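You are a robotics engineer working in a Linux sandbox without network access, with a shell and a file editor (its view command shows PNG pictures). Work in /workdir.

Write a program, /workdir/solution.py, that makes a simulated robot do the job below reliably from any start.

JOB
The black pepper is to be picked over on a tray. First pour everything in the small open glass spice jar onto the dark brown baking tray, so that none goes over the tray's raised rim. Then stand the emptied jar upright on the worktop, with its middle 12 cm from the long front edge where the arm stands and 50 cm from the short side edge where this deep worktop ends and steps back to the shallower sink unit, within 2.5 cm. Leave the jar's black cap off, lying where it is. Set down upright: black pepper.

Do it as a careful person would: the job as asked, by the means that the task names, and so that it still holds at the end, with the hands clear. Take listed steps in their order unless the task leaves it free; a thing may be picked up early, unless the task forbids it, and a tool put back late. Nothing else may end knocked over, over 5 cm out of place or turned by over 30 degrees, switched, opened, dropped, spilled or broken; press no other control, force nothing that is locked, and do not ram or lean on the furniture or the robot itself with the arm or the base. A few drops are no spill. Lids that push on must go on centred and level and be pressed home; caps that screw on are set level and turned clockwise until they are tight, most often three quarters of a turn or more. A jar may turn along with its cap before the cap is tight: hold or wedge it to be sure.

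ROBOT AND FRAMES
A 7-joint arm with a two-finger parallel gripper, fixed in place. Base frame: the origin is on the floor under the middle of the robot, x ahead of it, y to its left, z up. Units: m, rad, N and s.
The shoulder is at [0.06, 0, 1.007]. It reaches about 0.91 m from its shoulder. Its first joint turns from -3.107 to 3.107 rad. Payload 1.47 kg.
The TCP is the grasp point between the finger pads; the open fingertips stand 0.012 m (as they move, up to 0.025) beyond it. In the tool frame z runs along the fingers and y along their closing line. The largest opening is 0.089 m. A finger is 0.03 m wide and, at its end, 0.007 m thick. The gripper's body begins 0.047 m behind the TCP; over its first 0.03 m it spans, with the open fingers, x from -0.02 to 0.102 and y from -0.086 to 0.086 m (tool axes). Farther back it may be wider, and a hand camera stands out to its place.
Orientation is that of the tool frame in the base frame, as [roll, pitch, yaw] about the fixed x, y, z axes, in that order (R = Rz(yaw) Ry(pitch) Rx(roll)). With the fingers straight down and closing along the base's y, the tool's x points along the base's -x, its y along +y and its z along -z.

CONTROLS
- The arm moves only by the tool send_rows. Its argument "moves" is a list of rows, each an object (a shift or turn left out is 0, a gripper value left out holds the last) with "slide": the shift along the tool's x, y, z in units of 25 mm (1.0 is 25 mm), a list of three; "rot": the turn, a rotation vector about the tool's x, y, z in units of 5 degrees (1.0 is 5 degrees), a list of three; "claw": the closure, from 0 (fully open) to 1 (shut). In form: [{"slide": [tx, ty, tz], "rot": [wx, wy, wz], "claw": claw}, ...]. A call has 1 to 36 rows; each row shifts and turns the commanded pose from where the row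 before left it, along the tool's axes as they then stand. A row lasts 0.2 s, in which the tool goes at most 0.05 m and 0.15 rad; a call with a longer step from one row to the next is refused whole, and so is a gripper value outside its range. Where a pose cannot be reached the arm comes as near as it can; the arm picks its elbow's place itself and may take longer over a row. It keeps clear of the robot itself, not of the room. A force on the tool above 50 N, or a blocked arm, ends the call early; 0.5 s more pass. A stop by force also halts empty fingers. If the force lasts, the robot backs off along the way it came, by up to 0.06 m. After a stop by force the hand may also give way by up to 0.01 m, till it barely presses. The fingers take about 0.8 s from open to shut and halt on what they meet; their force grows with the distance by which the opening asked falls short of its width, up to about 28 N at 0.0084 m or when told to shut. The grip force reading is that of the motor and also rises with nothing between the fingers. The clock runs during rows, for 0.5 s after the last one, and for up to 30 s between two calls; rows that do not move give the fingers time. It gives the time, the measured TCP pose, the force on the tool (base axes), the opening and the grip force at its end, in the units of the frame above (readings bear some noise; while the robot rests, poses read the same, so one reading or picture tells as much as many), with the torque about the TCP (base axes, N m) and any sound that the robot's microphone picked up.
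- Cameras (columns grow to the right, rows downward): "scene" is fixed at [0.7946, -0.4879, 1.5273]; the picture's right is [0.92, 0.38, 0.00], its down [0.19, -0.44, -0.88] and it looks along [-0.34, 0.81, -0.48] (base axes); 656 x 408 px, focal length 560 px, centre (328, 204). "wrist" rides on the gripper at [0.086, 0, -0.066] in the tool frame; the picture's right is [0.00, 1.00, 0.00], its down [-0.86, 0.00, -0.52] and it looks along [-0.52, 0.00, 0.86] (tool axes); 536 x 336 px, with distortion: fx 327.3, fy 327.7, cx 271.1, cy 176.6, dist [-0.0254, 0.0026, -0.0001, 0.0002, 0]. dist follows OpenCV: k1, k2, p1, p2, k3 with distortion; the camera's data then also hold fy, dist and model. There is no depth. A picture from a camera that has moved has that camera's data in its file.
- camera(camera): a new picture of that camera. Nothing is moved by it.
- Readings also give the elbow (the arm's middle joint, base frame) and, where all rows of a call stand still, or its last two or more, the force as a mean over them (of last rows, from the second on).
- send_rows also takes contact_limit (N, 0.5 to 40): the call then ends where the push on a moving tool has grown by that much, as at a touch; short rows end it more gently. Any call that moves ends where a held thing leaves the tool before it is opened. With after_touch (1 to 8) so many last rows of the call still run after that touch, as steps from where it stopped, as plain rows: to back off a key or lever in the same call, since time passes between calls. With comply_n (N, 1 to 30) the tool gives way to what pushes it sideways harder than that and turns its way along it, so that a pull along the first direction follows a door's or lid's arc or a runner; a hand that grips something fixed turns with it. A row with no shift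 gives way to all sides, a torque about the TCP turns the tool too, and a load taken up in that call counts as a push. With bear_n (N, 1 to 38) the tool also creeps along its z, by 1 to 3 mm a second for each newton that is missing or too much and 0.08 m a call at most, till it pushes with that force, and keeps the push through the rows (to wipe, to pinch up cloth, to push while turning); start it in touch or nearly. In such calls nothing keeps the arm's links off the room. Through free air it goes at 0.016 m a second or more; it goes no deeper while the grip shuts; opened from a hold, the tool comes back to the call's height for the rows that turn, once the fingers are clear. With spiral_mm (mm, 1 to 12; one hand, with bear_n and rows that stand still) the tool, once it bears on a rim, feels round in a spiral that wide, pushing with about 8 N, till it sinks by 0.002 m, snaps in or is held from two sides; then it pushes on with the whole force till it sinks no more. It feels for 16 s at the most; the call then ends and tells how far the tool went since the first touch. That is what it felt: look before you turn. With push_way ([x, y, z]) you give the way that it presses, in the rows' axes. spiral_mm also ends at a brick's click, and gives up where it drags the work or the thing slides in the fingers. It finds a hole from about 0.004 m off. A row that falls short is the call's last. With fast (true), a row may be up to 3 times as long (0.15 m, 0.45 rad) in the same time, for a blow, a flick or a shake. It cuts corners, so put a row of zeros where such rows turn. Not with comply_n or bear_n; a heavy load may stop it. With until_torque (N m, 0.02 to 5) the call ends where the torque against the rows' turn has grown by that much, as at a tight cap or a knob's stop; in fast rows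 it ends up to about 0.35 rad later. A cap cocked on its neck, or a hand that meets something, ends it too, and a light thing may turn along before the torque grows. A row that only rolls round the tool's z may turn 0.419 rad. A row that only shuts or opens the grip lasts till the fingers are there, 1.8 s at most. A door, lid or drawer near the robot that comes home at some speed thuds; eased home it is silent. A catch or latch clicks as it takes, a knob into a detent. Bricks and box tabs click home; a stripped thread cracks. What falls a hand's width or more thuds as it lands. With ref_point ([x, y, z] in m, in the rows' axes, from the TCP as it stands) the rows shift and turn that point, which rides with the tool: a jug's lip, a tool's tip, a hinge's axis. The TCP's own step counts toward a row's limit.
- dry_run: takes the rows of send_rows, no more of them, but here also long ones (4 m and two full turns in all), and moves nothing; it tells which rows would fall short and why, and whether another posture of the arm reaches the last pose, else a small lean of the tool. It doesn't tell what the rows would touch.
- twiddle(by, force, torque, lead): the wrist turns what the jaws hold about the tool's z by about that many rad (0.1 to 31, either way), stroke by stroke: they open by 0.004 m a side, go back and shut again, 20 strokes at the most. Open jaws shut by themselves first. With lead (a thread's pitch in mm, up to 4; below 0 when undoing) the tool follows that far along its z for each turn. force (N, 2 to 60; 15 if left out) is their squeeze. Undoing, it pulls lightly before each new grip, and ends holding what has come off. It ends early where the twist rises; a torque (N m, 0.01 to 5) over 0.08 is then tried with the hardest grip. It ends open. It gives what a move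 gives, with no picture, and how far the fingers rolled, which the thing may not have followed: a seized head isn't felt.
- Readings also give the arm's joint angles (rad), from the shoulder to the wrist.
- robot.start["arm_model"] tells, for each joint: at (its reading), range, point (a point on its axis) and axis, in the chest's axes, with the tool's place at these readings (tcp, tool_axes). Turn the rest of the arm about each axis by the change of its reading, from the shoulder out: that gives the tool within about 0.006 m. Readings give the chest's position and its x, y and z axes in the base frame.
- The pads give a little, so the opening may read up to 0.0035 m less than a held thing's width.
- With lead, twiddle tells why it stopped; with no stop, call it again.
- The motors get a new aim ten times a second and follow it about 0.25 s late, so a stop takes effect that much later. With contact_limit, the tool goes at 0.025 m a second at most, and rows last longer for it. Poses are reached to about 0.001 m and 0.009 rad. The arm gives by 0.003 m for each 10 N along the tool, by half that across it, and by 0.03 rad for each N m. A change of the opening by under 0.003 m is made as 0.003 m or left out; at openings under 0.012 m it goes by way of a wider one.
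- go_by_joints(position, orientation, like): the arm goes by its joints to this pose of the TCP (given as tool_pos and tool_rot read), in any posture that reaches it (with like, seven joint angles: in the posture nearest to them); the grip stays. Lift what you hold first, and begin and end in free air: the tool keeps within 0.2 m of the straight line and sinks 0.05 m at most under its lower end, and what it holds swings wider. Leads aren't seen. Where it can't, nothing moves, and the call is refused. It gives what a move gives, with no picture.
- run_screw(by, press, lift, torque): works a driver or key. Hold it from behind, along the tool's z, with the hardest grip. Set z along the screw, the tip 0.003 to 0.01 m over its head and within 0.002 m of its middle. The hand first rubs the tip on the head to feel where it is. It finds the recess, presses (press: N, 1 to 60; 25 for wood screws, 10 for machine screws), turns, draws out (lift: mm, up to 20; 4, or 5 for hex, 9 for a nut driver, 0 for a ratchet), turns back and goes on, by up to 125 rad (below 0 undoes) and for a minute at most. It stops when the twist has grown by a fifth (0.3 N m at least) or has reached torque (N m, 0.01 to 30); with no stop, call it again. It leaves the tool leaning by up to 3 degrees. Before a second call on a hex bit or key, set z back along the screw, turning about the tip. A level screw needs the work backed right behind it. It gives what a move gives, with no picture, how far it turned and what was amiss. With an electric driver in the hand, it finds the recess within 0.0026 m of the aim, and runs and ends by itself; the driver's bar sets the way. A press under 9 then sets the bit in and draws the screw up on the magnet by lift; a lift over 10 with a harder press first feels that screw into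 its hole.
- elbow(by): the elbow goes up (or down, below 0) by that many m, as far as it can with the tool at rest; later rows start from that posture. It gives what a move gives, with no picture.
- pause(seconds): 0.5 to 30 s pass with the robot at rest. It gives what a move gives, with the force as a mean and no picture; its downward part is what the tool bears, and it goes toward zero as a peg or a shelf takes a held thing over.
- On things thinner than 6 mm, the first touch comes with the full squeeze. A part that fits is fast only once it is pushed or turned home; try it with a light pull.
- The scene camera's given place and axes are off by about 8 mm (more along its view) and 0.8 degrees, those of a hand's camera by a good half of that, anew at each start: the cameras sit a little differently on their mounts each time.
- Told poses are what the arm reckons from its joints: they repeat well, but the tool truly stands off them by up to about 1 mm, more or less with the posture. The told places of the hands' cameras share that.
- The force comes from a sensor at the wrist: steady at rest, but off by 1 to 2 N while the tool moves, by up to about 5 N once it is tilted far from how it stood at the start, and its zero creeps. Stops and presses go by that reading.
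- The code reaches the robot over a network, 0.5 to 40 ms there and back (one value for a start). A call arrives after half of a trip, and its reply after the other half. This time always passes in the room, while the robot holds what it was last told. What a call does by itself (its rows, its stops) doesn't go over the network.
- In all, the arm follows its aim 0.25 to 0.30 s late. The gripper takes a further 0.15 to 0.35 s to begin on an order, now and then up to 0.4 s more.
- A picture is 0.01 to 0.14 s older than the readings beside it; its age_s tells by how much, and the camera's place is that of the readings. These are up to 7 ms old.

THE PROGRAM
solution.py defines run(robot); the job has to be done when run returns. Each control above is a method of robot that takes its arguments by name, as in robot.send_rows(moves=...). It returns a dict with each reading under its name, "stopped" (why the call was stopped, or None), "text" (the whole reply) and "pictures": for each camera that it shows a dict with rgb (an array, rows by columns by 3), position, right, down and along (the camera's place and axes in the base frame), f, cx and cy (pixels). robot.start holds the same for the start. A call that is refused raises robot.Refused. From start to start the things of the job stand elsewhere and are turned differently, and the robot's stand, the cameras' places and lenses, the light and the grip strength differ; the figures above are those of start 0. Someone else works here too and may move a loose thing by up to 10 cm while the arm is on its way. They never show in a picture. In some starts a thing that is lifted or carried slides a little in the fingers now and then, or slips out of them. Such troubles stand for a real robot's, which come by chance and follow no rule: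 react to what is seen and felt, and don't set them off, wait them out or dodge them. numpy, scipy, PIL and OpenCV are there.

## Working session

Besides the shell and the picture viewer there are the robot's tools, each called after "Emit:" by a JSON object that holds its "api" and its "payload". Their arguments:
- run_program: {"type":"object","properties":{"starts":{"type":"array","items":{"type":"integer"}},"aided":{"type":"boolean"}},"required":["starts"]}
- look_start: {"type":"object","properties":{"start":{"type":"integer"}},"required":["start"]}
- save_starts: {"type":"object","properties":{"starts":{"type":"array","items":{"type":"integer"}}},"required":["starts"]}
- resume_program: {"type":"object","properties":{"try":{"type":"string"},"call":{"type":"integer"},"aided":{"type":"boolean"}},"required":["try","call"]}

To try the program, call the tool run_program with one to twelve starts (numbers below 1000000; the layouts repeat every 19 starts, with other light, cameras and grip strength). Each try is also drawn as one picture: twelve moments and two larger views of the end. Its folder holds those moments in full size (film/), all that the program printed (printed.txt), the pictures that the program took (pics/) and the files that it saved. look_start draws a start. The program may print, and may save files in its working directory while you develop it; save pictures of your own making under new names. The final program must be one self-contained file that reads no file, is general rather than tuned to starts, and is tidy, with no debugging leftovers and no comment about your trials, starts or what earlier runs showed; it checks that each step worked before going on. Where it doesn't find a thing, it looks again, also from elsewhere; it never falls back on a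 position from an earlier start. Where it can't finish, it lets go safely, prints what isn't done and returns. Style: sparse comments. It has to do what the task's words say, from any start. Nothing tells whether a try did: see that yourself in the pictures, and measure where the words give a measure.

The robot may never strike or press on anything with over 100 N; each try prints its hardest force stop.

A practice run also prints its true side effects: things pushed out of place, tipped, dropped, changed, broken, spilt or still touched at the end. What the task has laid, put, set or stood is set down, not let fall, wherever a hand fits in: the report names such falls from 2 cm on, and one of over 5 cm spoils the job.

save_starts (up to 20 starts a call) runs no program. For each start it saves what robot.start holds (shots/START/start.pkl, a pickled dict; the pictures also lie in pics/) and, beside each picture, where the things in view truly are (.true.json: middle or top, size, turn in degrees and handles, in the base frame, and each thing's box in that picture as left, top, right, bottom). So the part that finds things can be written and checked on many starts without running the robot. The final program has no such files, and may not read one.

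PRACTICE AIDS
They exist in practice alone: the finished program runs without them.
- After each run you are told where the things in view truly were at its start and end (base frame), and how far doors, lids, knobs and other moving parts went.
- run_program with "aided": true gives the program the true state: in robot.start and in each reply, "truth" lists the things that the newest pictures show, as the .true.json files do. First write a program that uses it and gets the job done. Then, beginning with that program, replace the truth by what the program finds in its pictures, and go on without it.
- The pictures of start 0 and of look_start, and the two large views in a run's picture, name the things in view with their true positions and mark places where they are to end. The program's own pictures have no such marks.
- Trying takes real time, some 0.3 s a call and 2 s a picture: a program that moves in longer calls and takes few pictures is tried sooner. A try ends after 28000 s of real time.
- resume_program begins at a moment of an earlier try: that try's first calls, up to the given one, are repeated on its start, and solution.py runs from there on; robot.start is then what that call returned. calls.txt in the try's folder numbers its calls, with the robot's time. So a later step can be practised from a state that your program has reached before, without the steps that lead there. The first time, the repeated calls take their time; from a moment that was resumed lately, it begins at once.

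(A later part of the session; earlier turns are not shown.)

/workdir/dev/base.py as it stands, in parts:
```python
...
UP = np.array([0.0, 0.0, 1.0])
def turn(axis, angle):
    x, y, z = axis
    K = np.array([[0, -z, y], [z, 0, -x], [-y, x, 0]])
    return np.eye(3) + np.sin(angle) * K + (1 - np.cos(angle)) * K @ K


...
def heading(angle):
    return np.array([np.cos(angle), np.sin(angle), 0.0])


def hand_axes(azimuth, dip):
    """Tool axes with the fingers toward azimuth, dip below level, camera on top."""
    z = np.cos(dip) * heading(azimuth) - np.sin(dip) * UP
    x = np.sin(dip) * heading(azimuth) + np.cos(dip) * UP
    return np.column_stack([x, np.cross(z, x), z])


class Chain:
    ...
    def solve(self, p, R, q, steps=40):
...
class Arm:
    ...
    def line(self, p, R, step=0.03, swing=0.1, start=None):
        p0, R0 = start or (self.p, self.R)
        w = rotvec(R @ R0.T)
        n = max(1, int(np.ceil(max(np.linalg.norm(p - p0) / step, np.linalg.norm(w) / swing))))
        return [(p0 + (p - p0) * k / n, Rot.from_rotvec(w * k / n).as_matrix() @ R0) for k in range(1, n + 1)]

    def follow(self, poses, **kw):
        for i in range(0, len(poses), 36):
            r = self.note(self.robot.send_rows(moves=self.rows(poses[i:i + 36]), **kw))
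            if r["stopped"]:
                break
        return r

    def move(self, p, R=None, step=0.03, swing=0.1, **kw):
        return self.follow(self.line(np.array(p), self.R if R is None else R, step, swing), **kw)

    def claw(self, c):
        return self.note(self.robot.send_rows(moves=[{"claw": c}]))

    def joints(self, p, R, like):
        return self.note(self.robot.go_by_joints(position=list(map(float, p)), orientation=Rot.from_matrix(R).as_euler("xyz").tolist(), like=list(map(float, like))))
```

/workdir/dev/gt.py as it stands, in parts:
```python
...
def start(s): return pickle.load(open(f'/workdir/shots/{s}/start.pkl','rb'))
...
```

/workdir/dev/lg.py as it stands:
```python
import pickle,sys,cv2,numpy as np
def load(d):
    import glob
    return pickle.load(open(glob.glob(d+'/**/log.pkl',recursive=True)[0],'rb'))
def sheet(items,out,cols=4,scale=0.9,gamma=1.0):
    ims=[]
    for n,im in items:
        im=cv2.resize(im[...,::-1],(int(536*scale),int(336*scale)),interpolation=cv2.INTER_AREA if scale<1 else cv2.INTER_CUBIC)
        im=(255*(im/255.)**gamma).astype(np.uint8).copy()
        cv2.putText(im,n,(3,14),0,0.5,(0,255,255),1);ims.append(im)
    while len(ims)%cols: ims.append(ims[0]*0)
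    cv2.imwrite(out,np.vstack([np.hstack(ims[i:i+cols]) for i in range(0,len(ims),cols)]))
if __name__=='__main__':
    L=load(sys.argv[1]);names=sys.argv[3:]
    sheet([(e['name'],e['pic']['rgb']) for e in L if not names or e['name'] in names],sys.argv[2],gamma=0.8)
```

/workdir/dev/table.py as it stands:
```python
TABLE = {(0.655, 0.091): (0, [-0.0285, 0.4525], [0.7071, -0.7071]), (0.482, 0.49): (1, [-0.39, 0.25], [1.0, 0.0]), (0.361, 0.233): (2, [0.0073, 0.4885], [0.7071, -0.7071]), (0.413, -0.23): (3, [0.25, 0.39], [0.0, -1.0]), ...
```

View /workdir/dev/a.png

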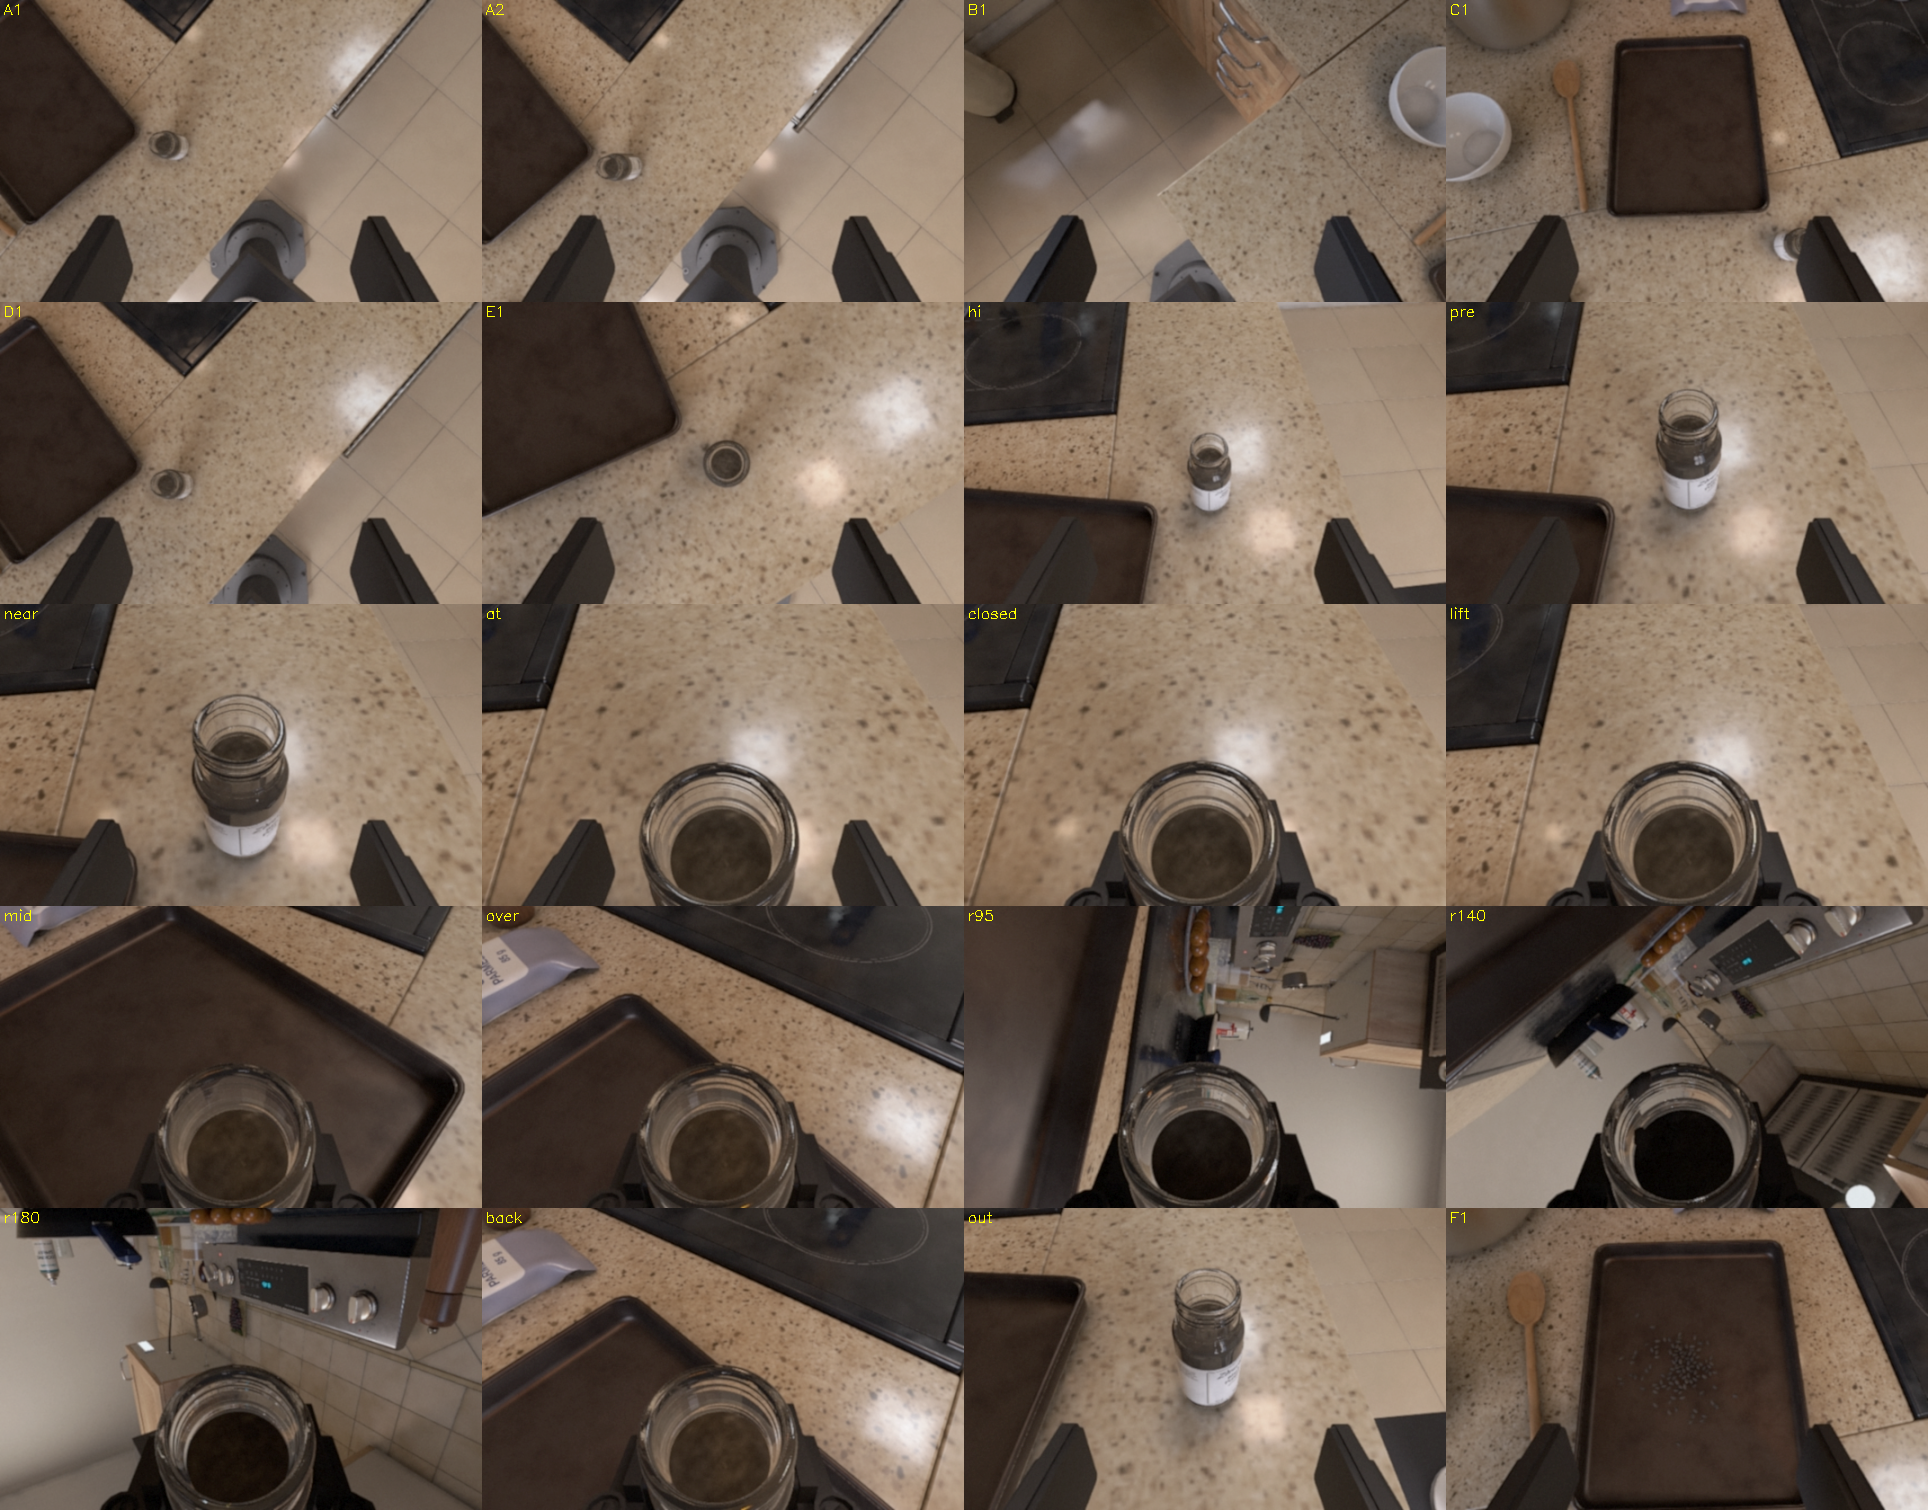

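```bash
cd /workdir; cut -c1-230 runs/006_start16/printed.txt | sed -n 9,18p; python3 - <<'E'
import sys;sys.path.insert(0,'dev')
import lg,cv2,numpy as np
rows=[]
for d in('runs/006_start3','runs/006_start16'):
    L={e['name']:e for e in lg.load(d)}
    r=[]
    for n,(x,y,s) in dict(closed=(165,136,200),lift=(165,136,200),r140=(165,136,200),goal=(165,136,200),pre=(190,80,160),out=(190,60,160)).items():
        im=L[n]['pic']['rgb'][y:y+s,x:x+s,::-1];im=(255*(im/255.)**0.6).astype(np.uint8)
        im=cv2.resize(im,(330,330),interpolation=cv2.INTER_CUBIC);cv2.putText(im,n,(3,14),0,0.5,(0,255,255),1);r.append(im)
    rows.append(np.hstack(r))
r=[]
for d in('runs/006_start3','runs/006_start16'):
    L={e['name']:e for e in lg.load(d)}
    im=L['F1']['pic']['rgb'][40:280,120:450,::-1];im=(255*(im/255.)**0.6).astype(np.uint8)
    r.append(cv2.resize(im,(990,720),interpolation=cv2.INTER_CUBIC))
rows.append(np.hstack(r))
cv2.imwrite('dev/a.png',np.vstack(rows))
E
```

```text
E1 18.2 None [0.626 0.146 1.139] [-0.387 -0.051  0.623  1.81   0.044  0.826 -0.03 ] [0.2, -0.5, -0.2] 0.0888 jar [0.665, 0.156, 0.96] 0 tray [0.69, 0.523, 0.922]
hi 21.7 None [0.599 0.051 1.114] [-0.295 -0.075  0.051  2.044  1.218  1.129 -1.81 ] [0.3, -0.8, 0.7] 0.0888 jar [0.665, 0.156, 0.96] 0 tray [0.69, 0.523, 0.922]
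pre 23.1 None [0.618 0.08  1.026] [-0.241  0.059  0.094  2.114  1.36   0.99  -2.016] [0.5, -0.9, 1.0] 0.0888 jar [0.665, 0.156, 0.96] 0 tray [0.69, 0.523, 0.922]
near 24.2 None [0.642 0.118 0.983] [-0.182  0.187  0.145  2.073  1.457  0.876 -2.098] [0.5, -1.0, 0.9] 0.0888 jar [0.665, 0.156, 0.96] 0 tray [0.69, 0.523, 0.922]
at 25.8 None [0.664 0.157 0.96 ] [-0.124  0.293  0.185  1.995  1.518  0.785 -2.126] [0.2, -1.2, 0.7] 0.0888 jar [0.665, 0.156, 0.96] 0 tray [0.69, 0.523, 0.922]
closed 28.1 None [0.664 0.156 0.96 ] [-0.124  0.293  0.185  1.995  1.518  0.785 -2.124] [0.5, -1.3, 0.6] 0.0424 jar [0.664, 0.156, 0.96] 0 tray [0.69, 0.523, 0.922]
lift 29.6 None [0.665 0.156 1.005] [-0.12   0.222  0.176  1.972  1.429  0.805 -1.995] [0.3, -0.7, -0.8] 0.0424 jar [0.664, 0.155, 0.98] 1 tray [0.69, 0.523, 0.922]
mid 33.0 None [0.572 0.4   1.005] [ 0.154  0.278  0.387  1.922  1.442  0.642 -1.962] [-0.9, -2.3, 0.1] 0.0412 jar [0.571, 0.396, 0.979] 16 tray [0.691, 0.524, 0.922]
mids 33.0 None [0.572 0.4   1.005] [ 0.154  0.278  0.387  1.922  1.442  0.642 -1.962] [-0.9, -2.3, 0.1] 0.0412 jar [0.571, 0.396, 0.979] 16 tray [0.691, 0.524, 0.922]
over 35.4 None [0.604 0.538 1.005] [ 0.414  0.62   0.389  1.48   1.241  0.428 -1.719] [-1.3, -1.7, 0.0] 0.0412 jar [0.603, 0.533, 0.98] 17 tray [0.758, 0.618, 0.922]
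```

View /workdir/dev/a.png

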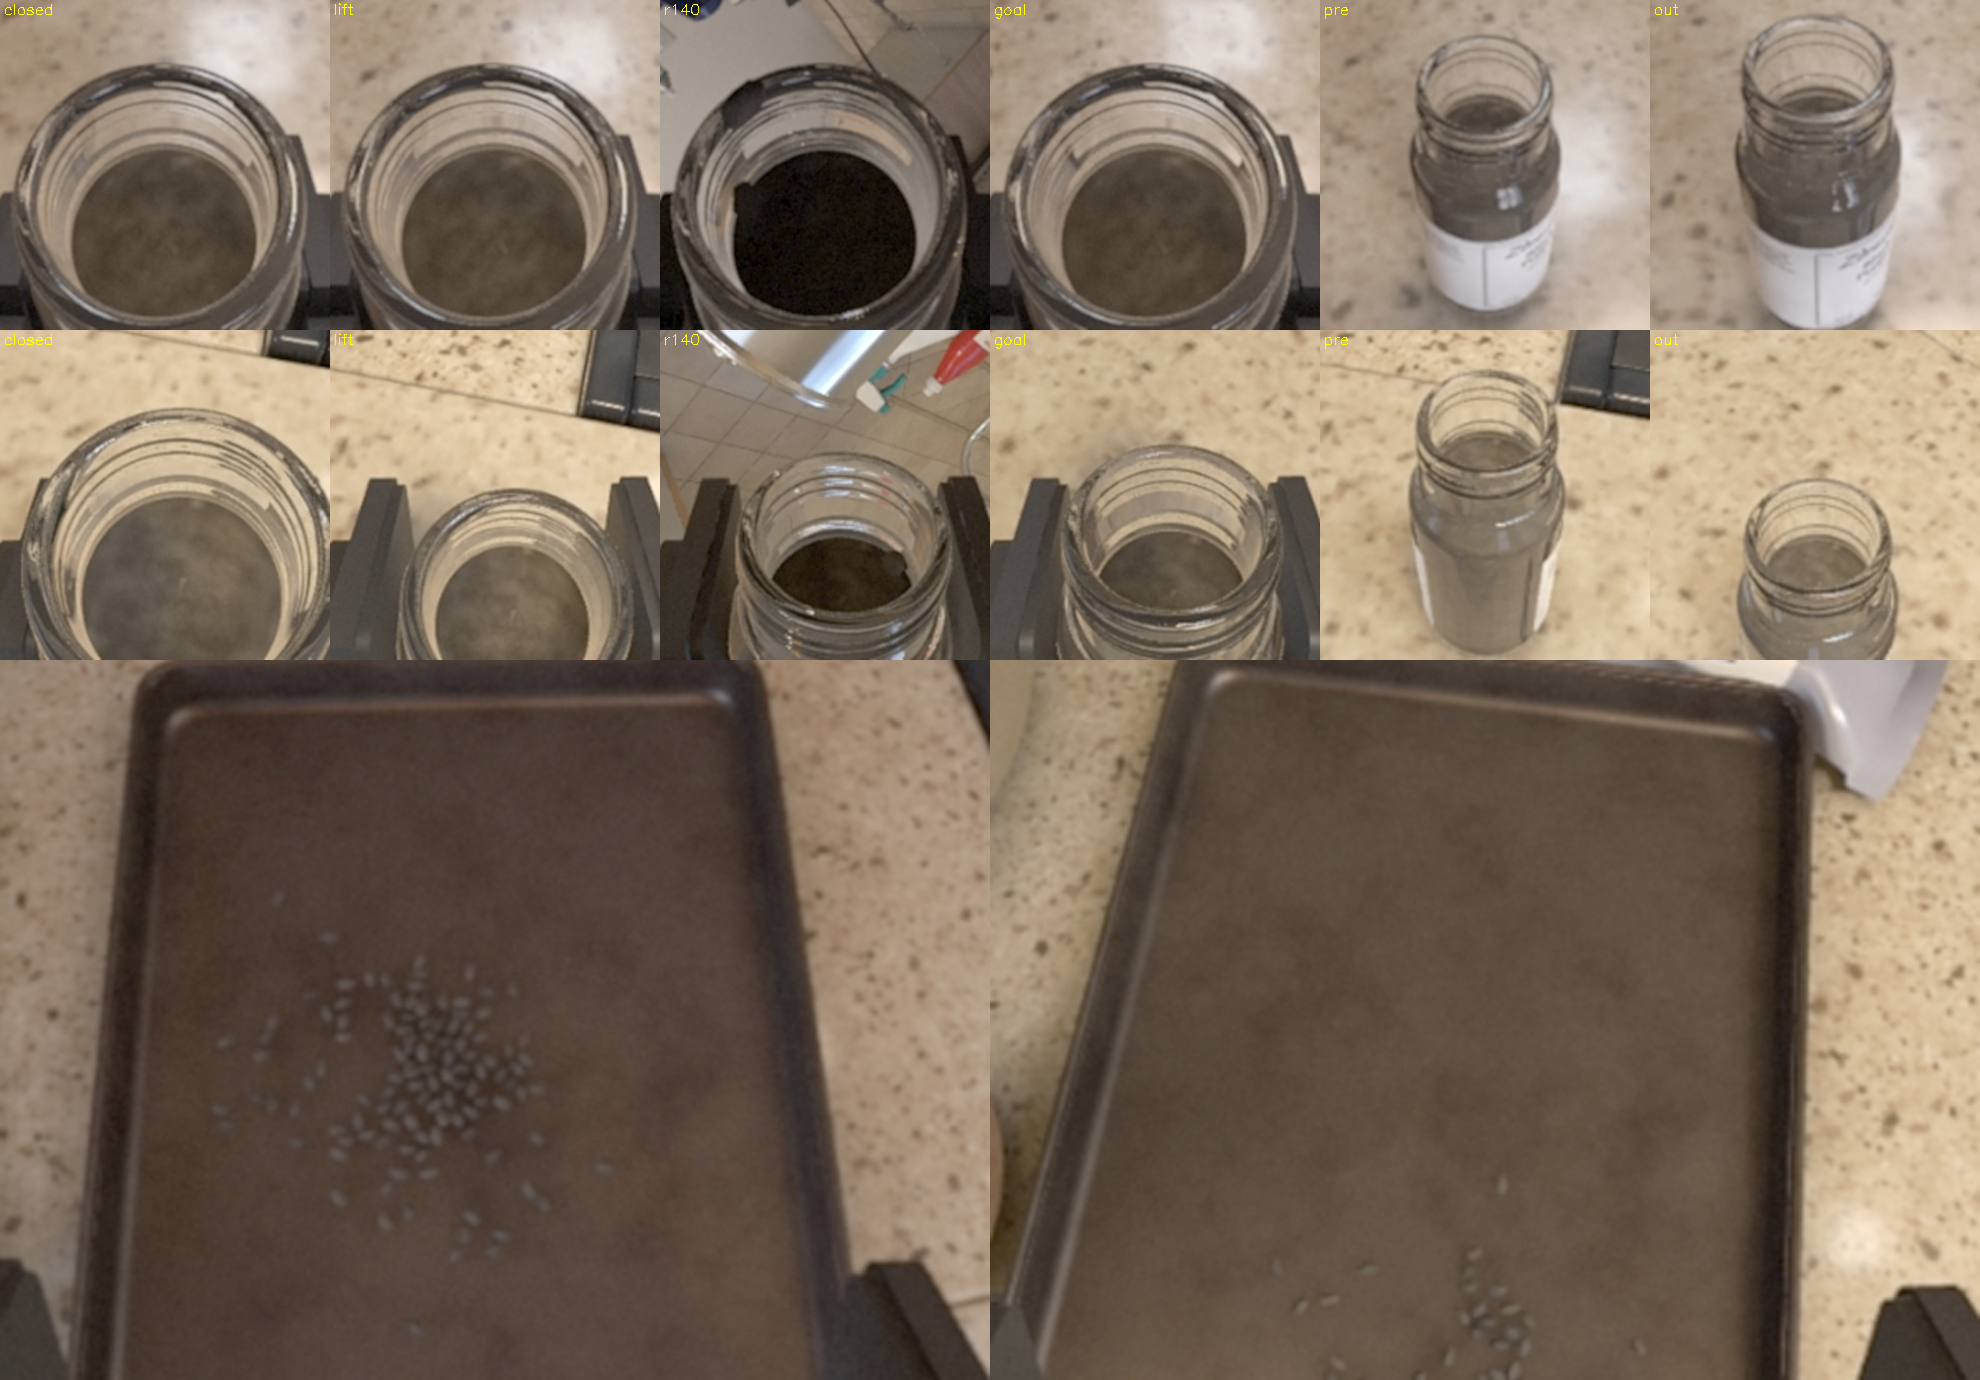

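```bash
cd /workdir; cat > dev/e3.py <<'E'

HAND = np.array([(x, y, z) for x, ys, zs in [(0.112, 0.017, (-0.05, -0.09)), (-0.06, 0.022, (-0.07, -0.12)), (0.012, 0.078, (-0.03, -0.075)), (-0.012, 0.078, (-0.03, -0.075)),
                 (0.015, 0.035, (0.025,)), (-0.015, 0.035, (0.025,)), (0.045, 0.045, (-0.15, -0.25)), (-0.045, 0.045, (-0.15, -0.25))] for y in (-ys, ys) for z in zs])

def run(robot):
    np.set_printoptions(precision=3, suppress=True, linewidth=200)
    arm = Arm(robot); ch = arm.chain
    T = {t["name"]: t for t in robot.start["truth"]}
    j0 = T["black pepper jar"]["centre"]
    lay, c, u = TABLE[min(TABLE, key=lambda k: np.hypot(k[0] - j0[0], k[1] - j0[1]))]
    c = np.r_[c, 0.91]; u = np.r_[u, 0]; v = np.cross(UP, u)
    S = ch.shoulder
    log = []; ev = []; prev = {}
    def az(p): return np.arctan2(p[1] - S[1], p[0] - S[0])
    def rad(p): return np.hypot(p[1] - S[1], p[0] - S[0])
    def show(n):
        r = arm.last
        for t in r.get("truth", []): T[t["name"]] = t
        rel = arm.R.T @ (jar() - arm.p)
        held = arm.width < 0.06
        for k, t in T.items():
            if "centre" in t and k != "black pepper jar":
                if k in prev and np.linalg.norm(prev[k] - t["centre"]) > 0.004: ev.append(f"{n}@{r['time_s']} {k} moved {np.array(t['centre']) - prev[k]}")
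                prev[k] = np.array(t["centre"])
        key, val = ("rel", rel) if held else ("abs", jar())
        if key in prev and np.linalg.norm(prev[key] - val) > 0.003: ev.append(f"{n}@{r['time_s']} jar {key} {val - prev[key]} tilt {T['black pepper jar']['tilt']} w {arm.width} dist {np.linalg.norm(rel):.3f}")
        prev.pop("rel", 0); prev.pop("abs", 0); prev[key] = val
        log.append(dict(name=n, t=r["time_s"], p=arm.p, R=arm.R, q=arm.q, width=arm.width, truth=dict(T), layout=lay, text=r["text"]))
    def pic(n, cam="wrist"):
        r = robot.camera(camera=cam)
        show(n); log[-1].update(cam=cam, pic=r["pictures"][cam])
    def jar(): return np.array(T["black pepper jar"]["centre"])
    def tray(): return np.array(T["baking tray"]["centre"])
    def view(n, P, lean=0.0):
        a = az(P); R = hand_axes(a, np.radians(58.7 - lean))
        p = P - R @ [0.086, 0, -0.066]
        arm.move(p, R, step=0.045, swing=0.14)
        pic(n + "1")
    def steps(n, poses, k=4, **kw):
        for i in range(0, len(poses), k):
            arm.follow(poses[i:i + k], **kw); show(f"{n}{i // k}")
            if arm.width < 0.02: raise StopIteration
    try:
        show("start")
        side = 1 if az(c + 0.5 * u + 0.12 * v) > 0 else -1
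        def axes(p, dip): return hand_axes(az(p) + side * np.radians(np.interp(rad(p), [0.3, 0.4, 0.5, 0.6, 0.8], [80, 65, 52, 45, 35])), dip)
        dip = np.radians(27)
        def grasp(): return np.r_[jar()[:2], 0.957]
        R = axes(grasp(), dip)
        hi = grasp() - 0.16 * R[:, 2] + 0.15 * UP
        arm.joints(hi, R, ch.solve(hi, R, [az(hi) - side * 0.4, 0, 0, 2.2, side * 1.4, 1.2, -side * 2.2])); show("hi")
        for k in range(3):
            g = grasp(); R = axes(g, dip)
            arm.move(g - 0.14 * R[:, 2] + 0.07 * UP, R); show("hi2")
            if np.linalg.norm(g - grasp()) > 0.003: continue
            arm.move(g - 0.10 * R[:, 2] + 0.02 * UP, R); show("pre")
            if np.linalg.norm(g - grasp()) > 0.003: continue
            arm.move(g - 0.05 * R[:, 2], R); show("near")
            if np.linalg.norm(g - grasp()) < 0.003: break
        arm.move(g, R, step=0.01); show("at")
        arm.claw(1.0); show("closed")
        steps("lift", arm.line(g + [0, 0, 0.065], R, step=0.008), 3)
        pic("lift")
        axis = R.T @ UP
        def plan(shift):
            aim = tray(); aim[2] = 0.91
            aim -= max(0, rad(aim) - 0.76) * heading(az(aim))
            aim += shift * heading(az(aim) + np.pi / 2)
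            Rp = axes(aim, 0); a = np.arctan2(Rp[1, 2], Rp[0, 2])
            def att(roll, end=6):
                A = hand_axes(a, np.interp(roll, [0, 1.2, 2.6, 3.14], [dip, np.radians(6), np.radians(6), np.radians(end)]))
                return turn(A[:, 2], side * roll) @ A
            m = att(np.radians(135)) @ axis; m[2] = 0
            xy = aim - 0.05 * m - 0.025 * m / np.linalg.norm(m)
            def pose(roll, end=6):
                A = att(roll, end)
                return np.r_[xy[:2], max(1.022, 0.91 + 0.02 - (HAND @ A[2]).min())], A
            return pose
        steps("carry", arm.line(*plan(0.04)(0), step=0.02))
        pose = plan(0.04)
        arm.move(*pose(0)); show("over")
        steps("roll", [pose(r) for r in np.radians(np.arange(5, 96, 5))], 10)
        steps("pour", [pose(r) for r in np.radians(np.arange(97, 180.1, 1.5))], 20)
        robot.pause(seconds=1.0); pic("r180")
        steps("back", [pose(r) for r in np.radians(np.arange(174, 59, -6))], 36)
        pose = plan(-0.06)
        arm.move(*pose(np.radians(60)))
        steps("again", [pose(r, -12) for r in np.radians(np.arange(66, 180.1, 6))], 36)
        P, A = pose(np.pi, -12)
        arm.follow([(P + 0.025 * UP * (k % 2 == 0), A) for k in range(10)], fast=True)
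        robot.pause(seconds=1.0); show("shaken")
        steps("back", [pose(r, -12) for r in np.radians(np.arange(174, -1, -6))], 36)
        G = c + 0.5 * u + 0.12 * v; G[2] = 1.022
        Rg = axes(G, dip)
        steps("home", arm.line(G, Rg, step=0.02), 6)
        arm.move(G - [0, 0, 0.09], Rg, step=0.004, contact_limit=3); show("down")
        arm.claw(0.0); show("open")
        arm.move(arm.p - 0.1 * Rg[:, 2], step=0.015); show("out")
        arm.move(arm.p + [0, 0, 0.15]); show("up")
        view("F", np.r_[tray()[:2] - 0.07 * heading(az(tray()))[:2], 1.22], 18)
    except StopIteration:
        pic("lost"); pic("lost", "scene")
    finally:
        import pickle
        pickle.dump(log, open("log.pkl", "wb"))
        print("\n".join(ev))
E
cat dev/base.py dev/table.py dev/e3.py > solution.py
```

```text
(no output)
```

Emit:
{"api": "run_program", "payload": {"starts": [20,21,23,24,25,26,27,28], "aided": true}}

```text
start 20: the program ran to its end; ended at 84 s after 40 calls; force stops 0; side effects: none; picture: runs/007_start20/film.png
truly, at the start (base frame, m): black pepper jar middle [0.482, 0.49, 0.96], turned -155.0 degrees; baking tray middle [0.191, 0.726, 0.922], turned -88.0 degrees; lid middle [-0.13, 0.4, 0.919], turned 0.0 degrees
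truly, at the end (base frame, m): black pepper jar middle [0.11, 0.37, 0.96], turned -95.0 degrees; baking tray middle [0.191, 0.726, 0.922], turned -88.0 degrees; wooden spoon middle [-0.08, 0.68, 0.918], turned 92.0 degrees; bag of grated cheese middle [0.222, 0.932, 0.921]; pepper mill middle [0.295, 1.034, 1.0], turned 0.0 degrees; lid middle [-0.13, 0.4, 0.919], turned 0.0 degrees
lift1@13.5 sausage moved [ 0.036 -0.019  0.002]
carry0@16.1 sausage moved [-0.036  0.019 -0.002]

start 21: the program ran to its end; ended at 78 s after 38 calls; force stops 0; side effects: none; picture: runs/007_start21/film.png
truly, at the start (base frame, m): black pepper jar middle [0.361, 0.233, 0.96], turned -171.0 degrees; baking tray middle [0.739, 0.376, 0.922], turned -42.0 degrees; lid middle [0.297, 0.41, 0.919], turned -45.0 degrees
truly, at the end (base frame, m): black pepper jar middle [0.446, 0.211, 0.96], turned 164.0 degrees; baking tray middle [0.739, 0.376, 0.922], turned -42.0 degrees; wooden spoon middle [0.53, 0.573, 0.918], turned 47.0 degrees; bag of grated cheese middle [0.922, 0.538, 0.921]; lid middle [0.297, 0.41, 0.919], turned -45.0 degrees
truly, parts that move: top pan unit pan drawer slides from 0 (shut) to 475 (open) mm: 0 at the start, 0 to 0 on the way, 0 at the end; middle pan unit pan drawer slides from 0 (shut) to 475 (open) mm: 0 at the start, 0 to 0 on the way, 0 at the end
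pour2@38.8 jar rel [0.004 0.001 0.   ] tilt 149 w 0.0412 dist 0.005
again0@50.8 jar rel [-0.005 -0.    -0.001] tilt 166 w 0.0412 dist 0.004
home1@65.1 jar rel [-0.003 -0.001  0.   ] tilt 2 w 0.0412 dist 0.006
down@70.7 jar rel [-0.002  0.001 -0.002] tilt 0 w 0.0412 dist 0.009

start 23: the program ran to its end; ended at 78 s after 39 calls; force stops 0; side effects: none; picture: runs/007_start23/film.png
truly, at the start (base frame, m): black pepper jar middle [0.303, -0.325, 0.96], turned -146.0 degrees; baking tray middle [0.594, -0.478, 0.922], turned -135.0 degrees; front ledge top [-0.113, -0.735, 0.91], turned -135.0 degrees; lid middle [0.552, -0.085, 0.919], turned -135.0 degrees
truly, at the end (base frame, m): black pepper jar middle [0.362, -0.231, 0.96], turned -127.0 degrees; baking tray middle [0.594, -0.478, 0.922], turned -135.0 degrees; front ledge top [-0.113, -0.735, 0.91], turned -135.0 degrees; wooden spoon middle [0.714, -0.318, 0.918], turned -43.0 degrees; top pan unit pan drawer middle [0.496, -0.268, 0.784], slid to 0.0 (shut 0.0, open 0.475); bag of grated cheese middle [0.679, -0.71, 0.921]; lid middle [0.552, -0.085, 0.919], turned -135.0 degrees; cereal bowl middle [0.827, -0.205, 0.944], turned -135.0 degrees
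truly, parts that move: top pan unit pan drawer slides from 0 (shut) to 475 (open) mm: 0 at the start, 0 to 0 on the way, 0 at the end; oven mode dial turns from 0 (shut) to 270 (open) degrees: 0 at the start, 0 to 0 on the way, 0 at the end; front left knob turns from 0 (shut) to 305 (open) degrees: -0 at the start, -0 to -0 on the way, -0 at the end; middle pan unit pan drawer slides from 0 (shut) to 475 (open) mm: 0 at the start, 0 to 0 on the way, 0 at the end

start 24: the program ran to its end; ended at 76 s after 36 calls; force stops 0; side effects: none; picture: runs/007_start24/film.png
truly, at the start (base frame, m): black pepper jar middle [0.276, -0.47, 0.96], turned -83.0 degrees; baking tray middle [0.479, -0.552, 0.922], turned 137.0 degrees; lid middle [0.481, -0.156, 0.919], turned -135.0 degrees
truly, at the end (base frame, m): black pepper jar middle [0.29, -0.304, 0.96], turned -87.0 degrees; baking tray middle [0.479, -0.552, 0.922], turned 137.0 degrees; wooden spoon middle [0.643, -0.389, 0.918], turned -43.0 degrees; top pan unit pan drawer middle [0.425, -0.339, 0.784], slid to 0.0 (shut 0.0, open 0.475); bag of grated cheese middle [0.608, -0.781, 0.921]; lid middle [0.481, -0.156, 0.919], turned -135.0 degrees; cereal bowl middle [0.757, -0.276, 0.944], turned -135.0 degrees
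truly, parts that move: top pan unit pan drawer slides from 0 (shut) to 475 (open) mm: 0 at the start, 0 to 0 on the way, 0 at the end

start 25: the program ran to its end; ended at 16 s after 14 calls; force stops 0; side effects: none; picture: runs/007_start25/film.png
truly, at the start (base frame, m): black pepper jar middle [0.413, 0.217, 0.96], turned -11.0 degrees; baking tray middle [0.598, 0.433, 0.922], turned 123.0 degrees
truly, at the end (base frame, m): black pepper jar middle [0.435, 0.292, 0.961], turned -19.0 degrees; baking tray middle [0.598, 0.433, 0.922], turned 123.0 degrees; top pan unit pan drawer middle [0.374, 0.39, 0.784], slid to 0.0 (shut 0.0, open 0.475); wooden spoon middle [0.424, 0.608, 0.918], turned 47.0 degrees; cereal bowl middle [0.311, 0.721, 0.944], turned -45.0 degrees; bag of grated cheese middle [0.816, 0.573, 0.921]
truly, parts that move: oven mode dial turns from 0 (shut) to 270 (open) degrees: 0 at the start, 0 to 0 on the way, 0 at the end; top pan unit pan drawer slides from 0 (shut) to 475 (open) mm: 0 at the start, 0 to 0 on the way, 0 at the end; middle pan unit pan drawer slides from 0 (shut) to 475 (open) mm: 0 at the start, 0 to 0 on the way, 0 at the end
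carry0@14.9 jar rel [-0.063 -0.001  0.019] tilt 12 w 0.0304 dist 0.063
carry1@16.2 jar rel [-0.029 -0.03  -0.055] tilt 1 w 0.0 dist 0.102

start 26: the program ran to its end; ended at 83 s after 41 calls; force stops 0; side effects: none; picture: runs/007_start26/film.png
truly, at the start (base frame, m): black pepper jar middle [0.684, 0.054, 0.96], turned 159.0 degrees; baking tray middle [0.592, 0.537, 0.922], turned -45.0 degrees; front ledge top [0.912, -0.148, 0.91], turned -45.0 degrees
truly, at the end (base frame, m): black pepper jar middle [0.41, 0.326, 0.96], turned -152.0 degrees; baking tray middle [0.592, 0.537, 0.922], turned -45.0 degrees; wooden spoon middle [0.495, 0.679, 0.918], turned 47.0 degrees; lid middle [0.261, 0.516, 0.919], turned -45.0 degrees; cereal bowl middle [0.382, 0.792, 0.944], turned -45.0 degrees; bag of grated cheese middle [0.887, 0.644, 0.921]
truly, parts that move: oven mode dial turns from 0 (shut) to 270 (open) degrees: 0 at the start, 0 to 0 on the way, 0 at the end

start 27: the program ran to its end; ended at 81 s after 39 calls; force stops 0; side effects: none; picture: runs/007_start27/film.png
truly, at the start (base frame, m): black pepper jar middle [0.457, 0.01, 0.96], turned -108.0 degrees; baking tray middle [0.667, 0.338, 0.922], turned 134.0 degrees; front ledge top [0.948, -0.325, 0.91], turned -45.0 degrees; lid middle [0.297, 0.34, 0.919], turned -45.0 degrees
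truly, at the end (base frame, m): black pepper jar middle [0.444, 0.131, 0.96], turned -80.0 degrees; baking tray middle [0.667, 0.338, 0.922], turned 134.0 degrees; wooden spoon middle [0.53, 0.502, 0.918], turned 47.0 degrees; lid middle [0.297, 0.34, 0.919], turned -45.0 degrees; bag of grated cheese middle [0.922, 0.467, 0.921]
truly, parts that move: top pan unit pan drawer slides from 0 (shut) to 475 (open) mm: 0 at the start, 0 to 0 on the way, 0 at the end
shaken@54.5 jar rel [ 0.003 -0.    -0.001] tilt 169 w 0.0413 dist 0.008
back0@62.5 jar rel [ 0.008 -0.001 -0.003] tilt 12 w 0.0413 dist 0.017
out@76.2 jar abs [-0.002 -0.007 -0.001] tilt 0 w 0.0884 dist 0.078

start 28: the program ran to its end; ended at 76 s after 37 calls; force stops 0; side effects: none; picture: runs/007_start28/film.png
truly, at the start (base frame, m): black pepper jar middle [0.249, 0.318, 0.96], turned 3.0 degrees; baking tray middle [0.478, 0.488, 0.922], turned -129.0 degrees; front ledge top [0.735, -0.113, 0.91], turned -45.0 degrees
truly, at the end (base frame, m): black pepper jar middle [0.233, 0.361, 0.96], turned 4.0 degrees; baking tray middle [0.478, 0.488, 0.922], turned -129.0 degrees; wooden spoon middle [0.318, 0.714, 0.918], turned 47.0 degrees; top pan unit pan drawer middle [0.268, 0.496, 0.784], slid to 0.0 (shut 0.0, open 0.475); bag of grated cheese middle [0.71, 0.679, 0.921]
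truly, parts that move: top pan unit pan drawer slides from 0 (shut) to 475 (open) mm: 0 at the start, 0 to 0 on the way, 0 at the end; oven mode dial turns from 0 (shut) to 270 (open) degrees: 0 at the start, 0 to 0 on the way, 0 at the end; middle pan unit pan drawer slides from 0 (shut) to 475 (open) mm: 0 at the start, 0 to 0 on the way, 0 at the end
back0@59.8 jar rel [ 0.    -0.003  0.   ] tilt 0 w 0.0425 dist 0.003
```

```bash
cd /workdir; python3 - <<'E'
import sys;sys.path.insert(0,'dev')
import lg,cv2,numpy as np
np.set_printoptions(precision=3,suppress=True,linewidth=200)
it=[]
for s in (20,21,23,24,25,26,27,28):
    L=lg.load(f'runs/007_start{s}')
    e=[e for e in L if e['name'] in('F1','lost') and e.get('cam')=='wrist'][0]
    it.append((str(s),e['pic']['rgb']))
    if s in(21,25,27):
        for e in L:
            J=e['truth']['black pepper jar'];print(s,e['name'],e['t'],e['p'],e['R'].T@(J['centre']-e['p']),J['tilt'],e['width'],[l for l in e['text'].split('\n') if 'force' in l or 'sound' in l or 'left' in l or 'stop' in l]) if (s==25 or e['name'] in('closed','lift','pour1','pour2','shaken','down','open')) else 0
    if s==25: print(L[-4]['text'],L[-3]['text'],sep='\n\n')
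lg.sheet(it,'dev/a.png',cols=3,scale=1.2,gamma=0.65)
E
```

```text
21 closed 9.8 [0.361 0.233 0.958] [ 0.002 -0.    -0.001] 0 0.0425 ['contact_force: [-0.2, 0.5, 0.0]', 'mean force: [-0.28, 0.58, 0.14]', 'grasp_force: 27.5']
21 lift 13.3 [0.362 0.233 1.022] [ 0.002  0.    -0.001] 0 0.0425 ['contact_force: [-0.7, 0.5, -1.5]', 'grasp_force: 26.4']
21 pour1 35.0 [0.674 0.46  1.033] [-0.    -0.    -0.004] 139 0.0412 ['contact_force: [-0.4, 0.1, -1.1]', 'grasp_force: 24.4']
21 pour2 38.8 [0.674 0.46  1.036] [ 0.004  0.    -0.003] 149 0.0412 ['contact_force: [-0.3, 0.9, -1.1]', 'grasp_force: 24.2']
21 shaken 53.5 [0.729 0.378 1.058] [-0.002  0.    -0.004] 166 0.0412 ['contact_force: [-0.4, 0.8, -1.5]', 'grasp_force: 23.9']
21 down 70.7 [0.446 0.22  0.961] [-0.005  0.001 -0.007] 0 0.0412 ['contact_force: [-0.3, 1.1, 0.1]', 'grasp_force: 23.7', "stopped in row 18: the force on the tool changed by as much as was asked; the commanded pose now lies on the row's line, as far along as the tool got"]
21 open 72.1 [0.446 0.22  0.961] [-0.005  0.001 -0.007] 0 0.0887 ['contact_force: [-0.1, 1.0, -0.2]', 'mean force: [-0.18, 0.88, -0.22]', 'grasp_force: 0.1']
25 start 0.0 [0.379 0.098 1.261] [-0.034  0.119  0.301] 0 0.0887 ['contact_force: [0.0, 0.0, 0.0]', 'grasp_force: 0.1']
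25 hi 2.8 [0.425 0.075 1.179] [-0.131  0.     0.227] 0 0.0887 ['contact_force: [0.3, -1.0, 1.1]', 'grasp_force: 0.0']
25 hi2 4.1 [0.423 0.093 1.091] [-0.06   0.001  0.17 ] 0 0.0887 ['contact_force: [0.7, -1.1, 1.1]', 'grasp_force: 0.1']
25 pre 5.3 [0.421 0.128 1.022] [-0.014 -0.001  0.108] 0 0.0887 ['contact_force: [0.3, -1.3, 1.2]', 'grasp_force: 0.0']
25 near 6.4 [0.417 0.173 0.979] [ 0.003 -0.     0.048] 0 0.0887 ['contact_force: [0.6, -1.3, 1.2]', 'grasp_force: 0.1']
25 at 8.0 [0.413 0.216 0.957] [ 0.003  0.    -0.001] 0 0.0887 ['contact_force: [0.7, -1.1, 1.0]', 'grasp_force: 0.1']
25 closed 10.0 [0.413 0.216 0.957] [ 0.003  0.    -0.   ] 0 0.0412 ['contact_force: [0.7, -1.2, 1.1]', 'mean force: [0.64, -1.22, 1.08]', 'grasp_force: 28.1']
25 lift0 11.2 [0.413 0.217 0.979] [ 0.003 -0.    -0.   ] 0 0.0412 ['contact_force: [0.2, -1.3, -0.2]', 'grasp_force: 27.7']
25 lift1 12.3 [0.413 0.216 1.   ] [ 0.003  0.    -0.001] 0 0.0412 ['contact_force: [0.9, -1.1, -0.4]', 'grasp_force: 27.8']
25 lift2 13.5 [0.413 0.217 1.022] [ 0.003 -0.    -0.001] 1 0.0412 ['contact_force: [0.6, -1.2, -0.4]', 'grasp_force: 27.6']
25 lift 13.5 [0.413 0.217 1.022] [ 0.003 -0.    -0.001] 1 0.0412 ['contact_force: [0.6, -1.2, -0.4]', 'grasp_force: 27.6']
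25 carry0 14.9 [0.442 0.291 1.024] [-0.061 -0.001  0.018] 12 0.0304 ['contact_force: [0.8, -1.1, 3.5]', 'grasp_force: 1.2', 'stopped in row 4: the held thing left the tool; the commanded pose is now the measured one']
25 carry1 16.2 [0.47  0.364 1.022] [-0.089 -0.031 -0.037] 1 0.0 ['contact_force: [0.7, -1.5, 0.9]', 'grasp_force: 15.6']
25 lost 16.2 [0.47  0.364 1.022] [-0.089 -0.031 -0.037] 1 0.0 ['contact_force: [0.7, -1.5, 0.9]', 'grasp_force: 15.6']
25 lost 16.2 [0.47  0.364 1.022] [-0.089 -0.031 -0.037] 1 0.0 ['contact_force: [0.7, -1.5, 0.9]', 'grasp_force: 15.6']
time_s: 14.9
tool_pos: [0.4417, 0.2906, 1.0241]
tool_rot: [3.133, -1.096, 1.606]
contact_force: [0.8, -1.1, 3.5]
ft_torque: [-0.06, -0.02, 0.1]
width: 0.0304
grasp_force: 1.2
joint angles: [0.045, -0.155, 0.204, 2.34, 1.309, 1.15, -2.079]
elbow: [0.065, 0.0111, 1.3041]
joints allow a turn about the tool's z of: [5.061, -0.873]
chest position: [0.0, 0.0002, 1.0071]
chest axes: [[1.0, 0.0, 0.0001], [0.0, 1.0, 0.0], [-0.0001, 0.0, 1.0]]
stopped in row 4: the held thing left the tool; the commanded pose is now the measured one

time_s: 16.2
tool_pos: [0.4702, 0.3645, 1.022]
tool_rot: [-3.136, -1.092, 1.541]
contact_force: [0.7, -1.5, 0.9]
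ft_torque: [-0.02, 0.03, 0.11]
width: 0.0
grasp_force: 15.6
joint angles: [0.138, -0.009, 0.311, 2.199, 1.398, 0.934, -2.014]
elbow: [0.1051, 0.022, 1.2999]
joints allow a turn about the tool's z of: [5.061, -1.047]
chest position: [0.0001, 0.0002, 1.0071]
chest axes: [[1.0, 0.0, 0.0], [0.0, 1.0, 0.0], [0.0, 0.0, 1.0]]
27 closed 9.6 [0.457 0.009 0.957] [ 0.003 -0.    -0.001] 0 0.0422 ['contact_force: [-0.1, -0.5, 0.2]', 'mean force: [-0.24, -0.39, 0.16]', 'grasp_force: 27.2']
27 lift 13.0 [0.457 0.01  1.022] [ 0.003 -0.    -0.001] 0 0.0422 ['contact_force: [-0.2, -0.2, -1.7]', 'grasp_force: 27.9']
27 pour1 36.2 [0.612 0.428 1.033] [ 0.002 -0.    -0.001] 139 0.0422 ['contact_force: [-0.1, -0.6, -1.8]', 'grasp_force: 27.0']
27 pour2 39.9 [0.612 0.428 1.036] [ 0.002  0.    -0.001] 147 0.0422 ['contact_force: [-0.1, -0.5, -2.0]', 'grasp_force: 27.3']
27 shaken 54.5 [0.669 0.346 1.057] [ 0.008  0.    -0.002] 169 0.0413 ['contact_force: [-0.3, -0.9, -1.9]', 'grasp_force: 25.1']
27 down 72.0 [0.446 0.149 0.946] [ 0.015  0.    -0.004] 11 0.0413 ['contact_force: [-0.7, -0.6, 0.0]', 'grasp_force: 24.7', "stopped in row 21: the force on the tool changed by as much as was asked; the commanded pose now lies on the row's line, as far along as the tool got"]
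27 open 73.5 [0.446 0.149 0.946] [ 0.008  0.001 -0.016] 4 0.0884 ['contact_force: [-0.9, 0.0, 0.0]', 'mean force: [-0.61, -0.27, 0.01]', 'grasp_force: 0.0']
```

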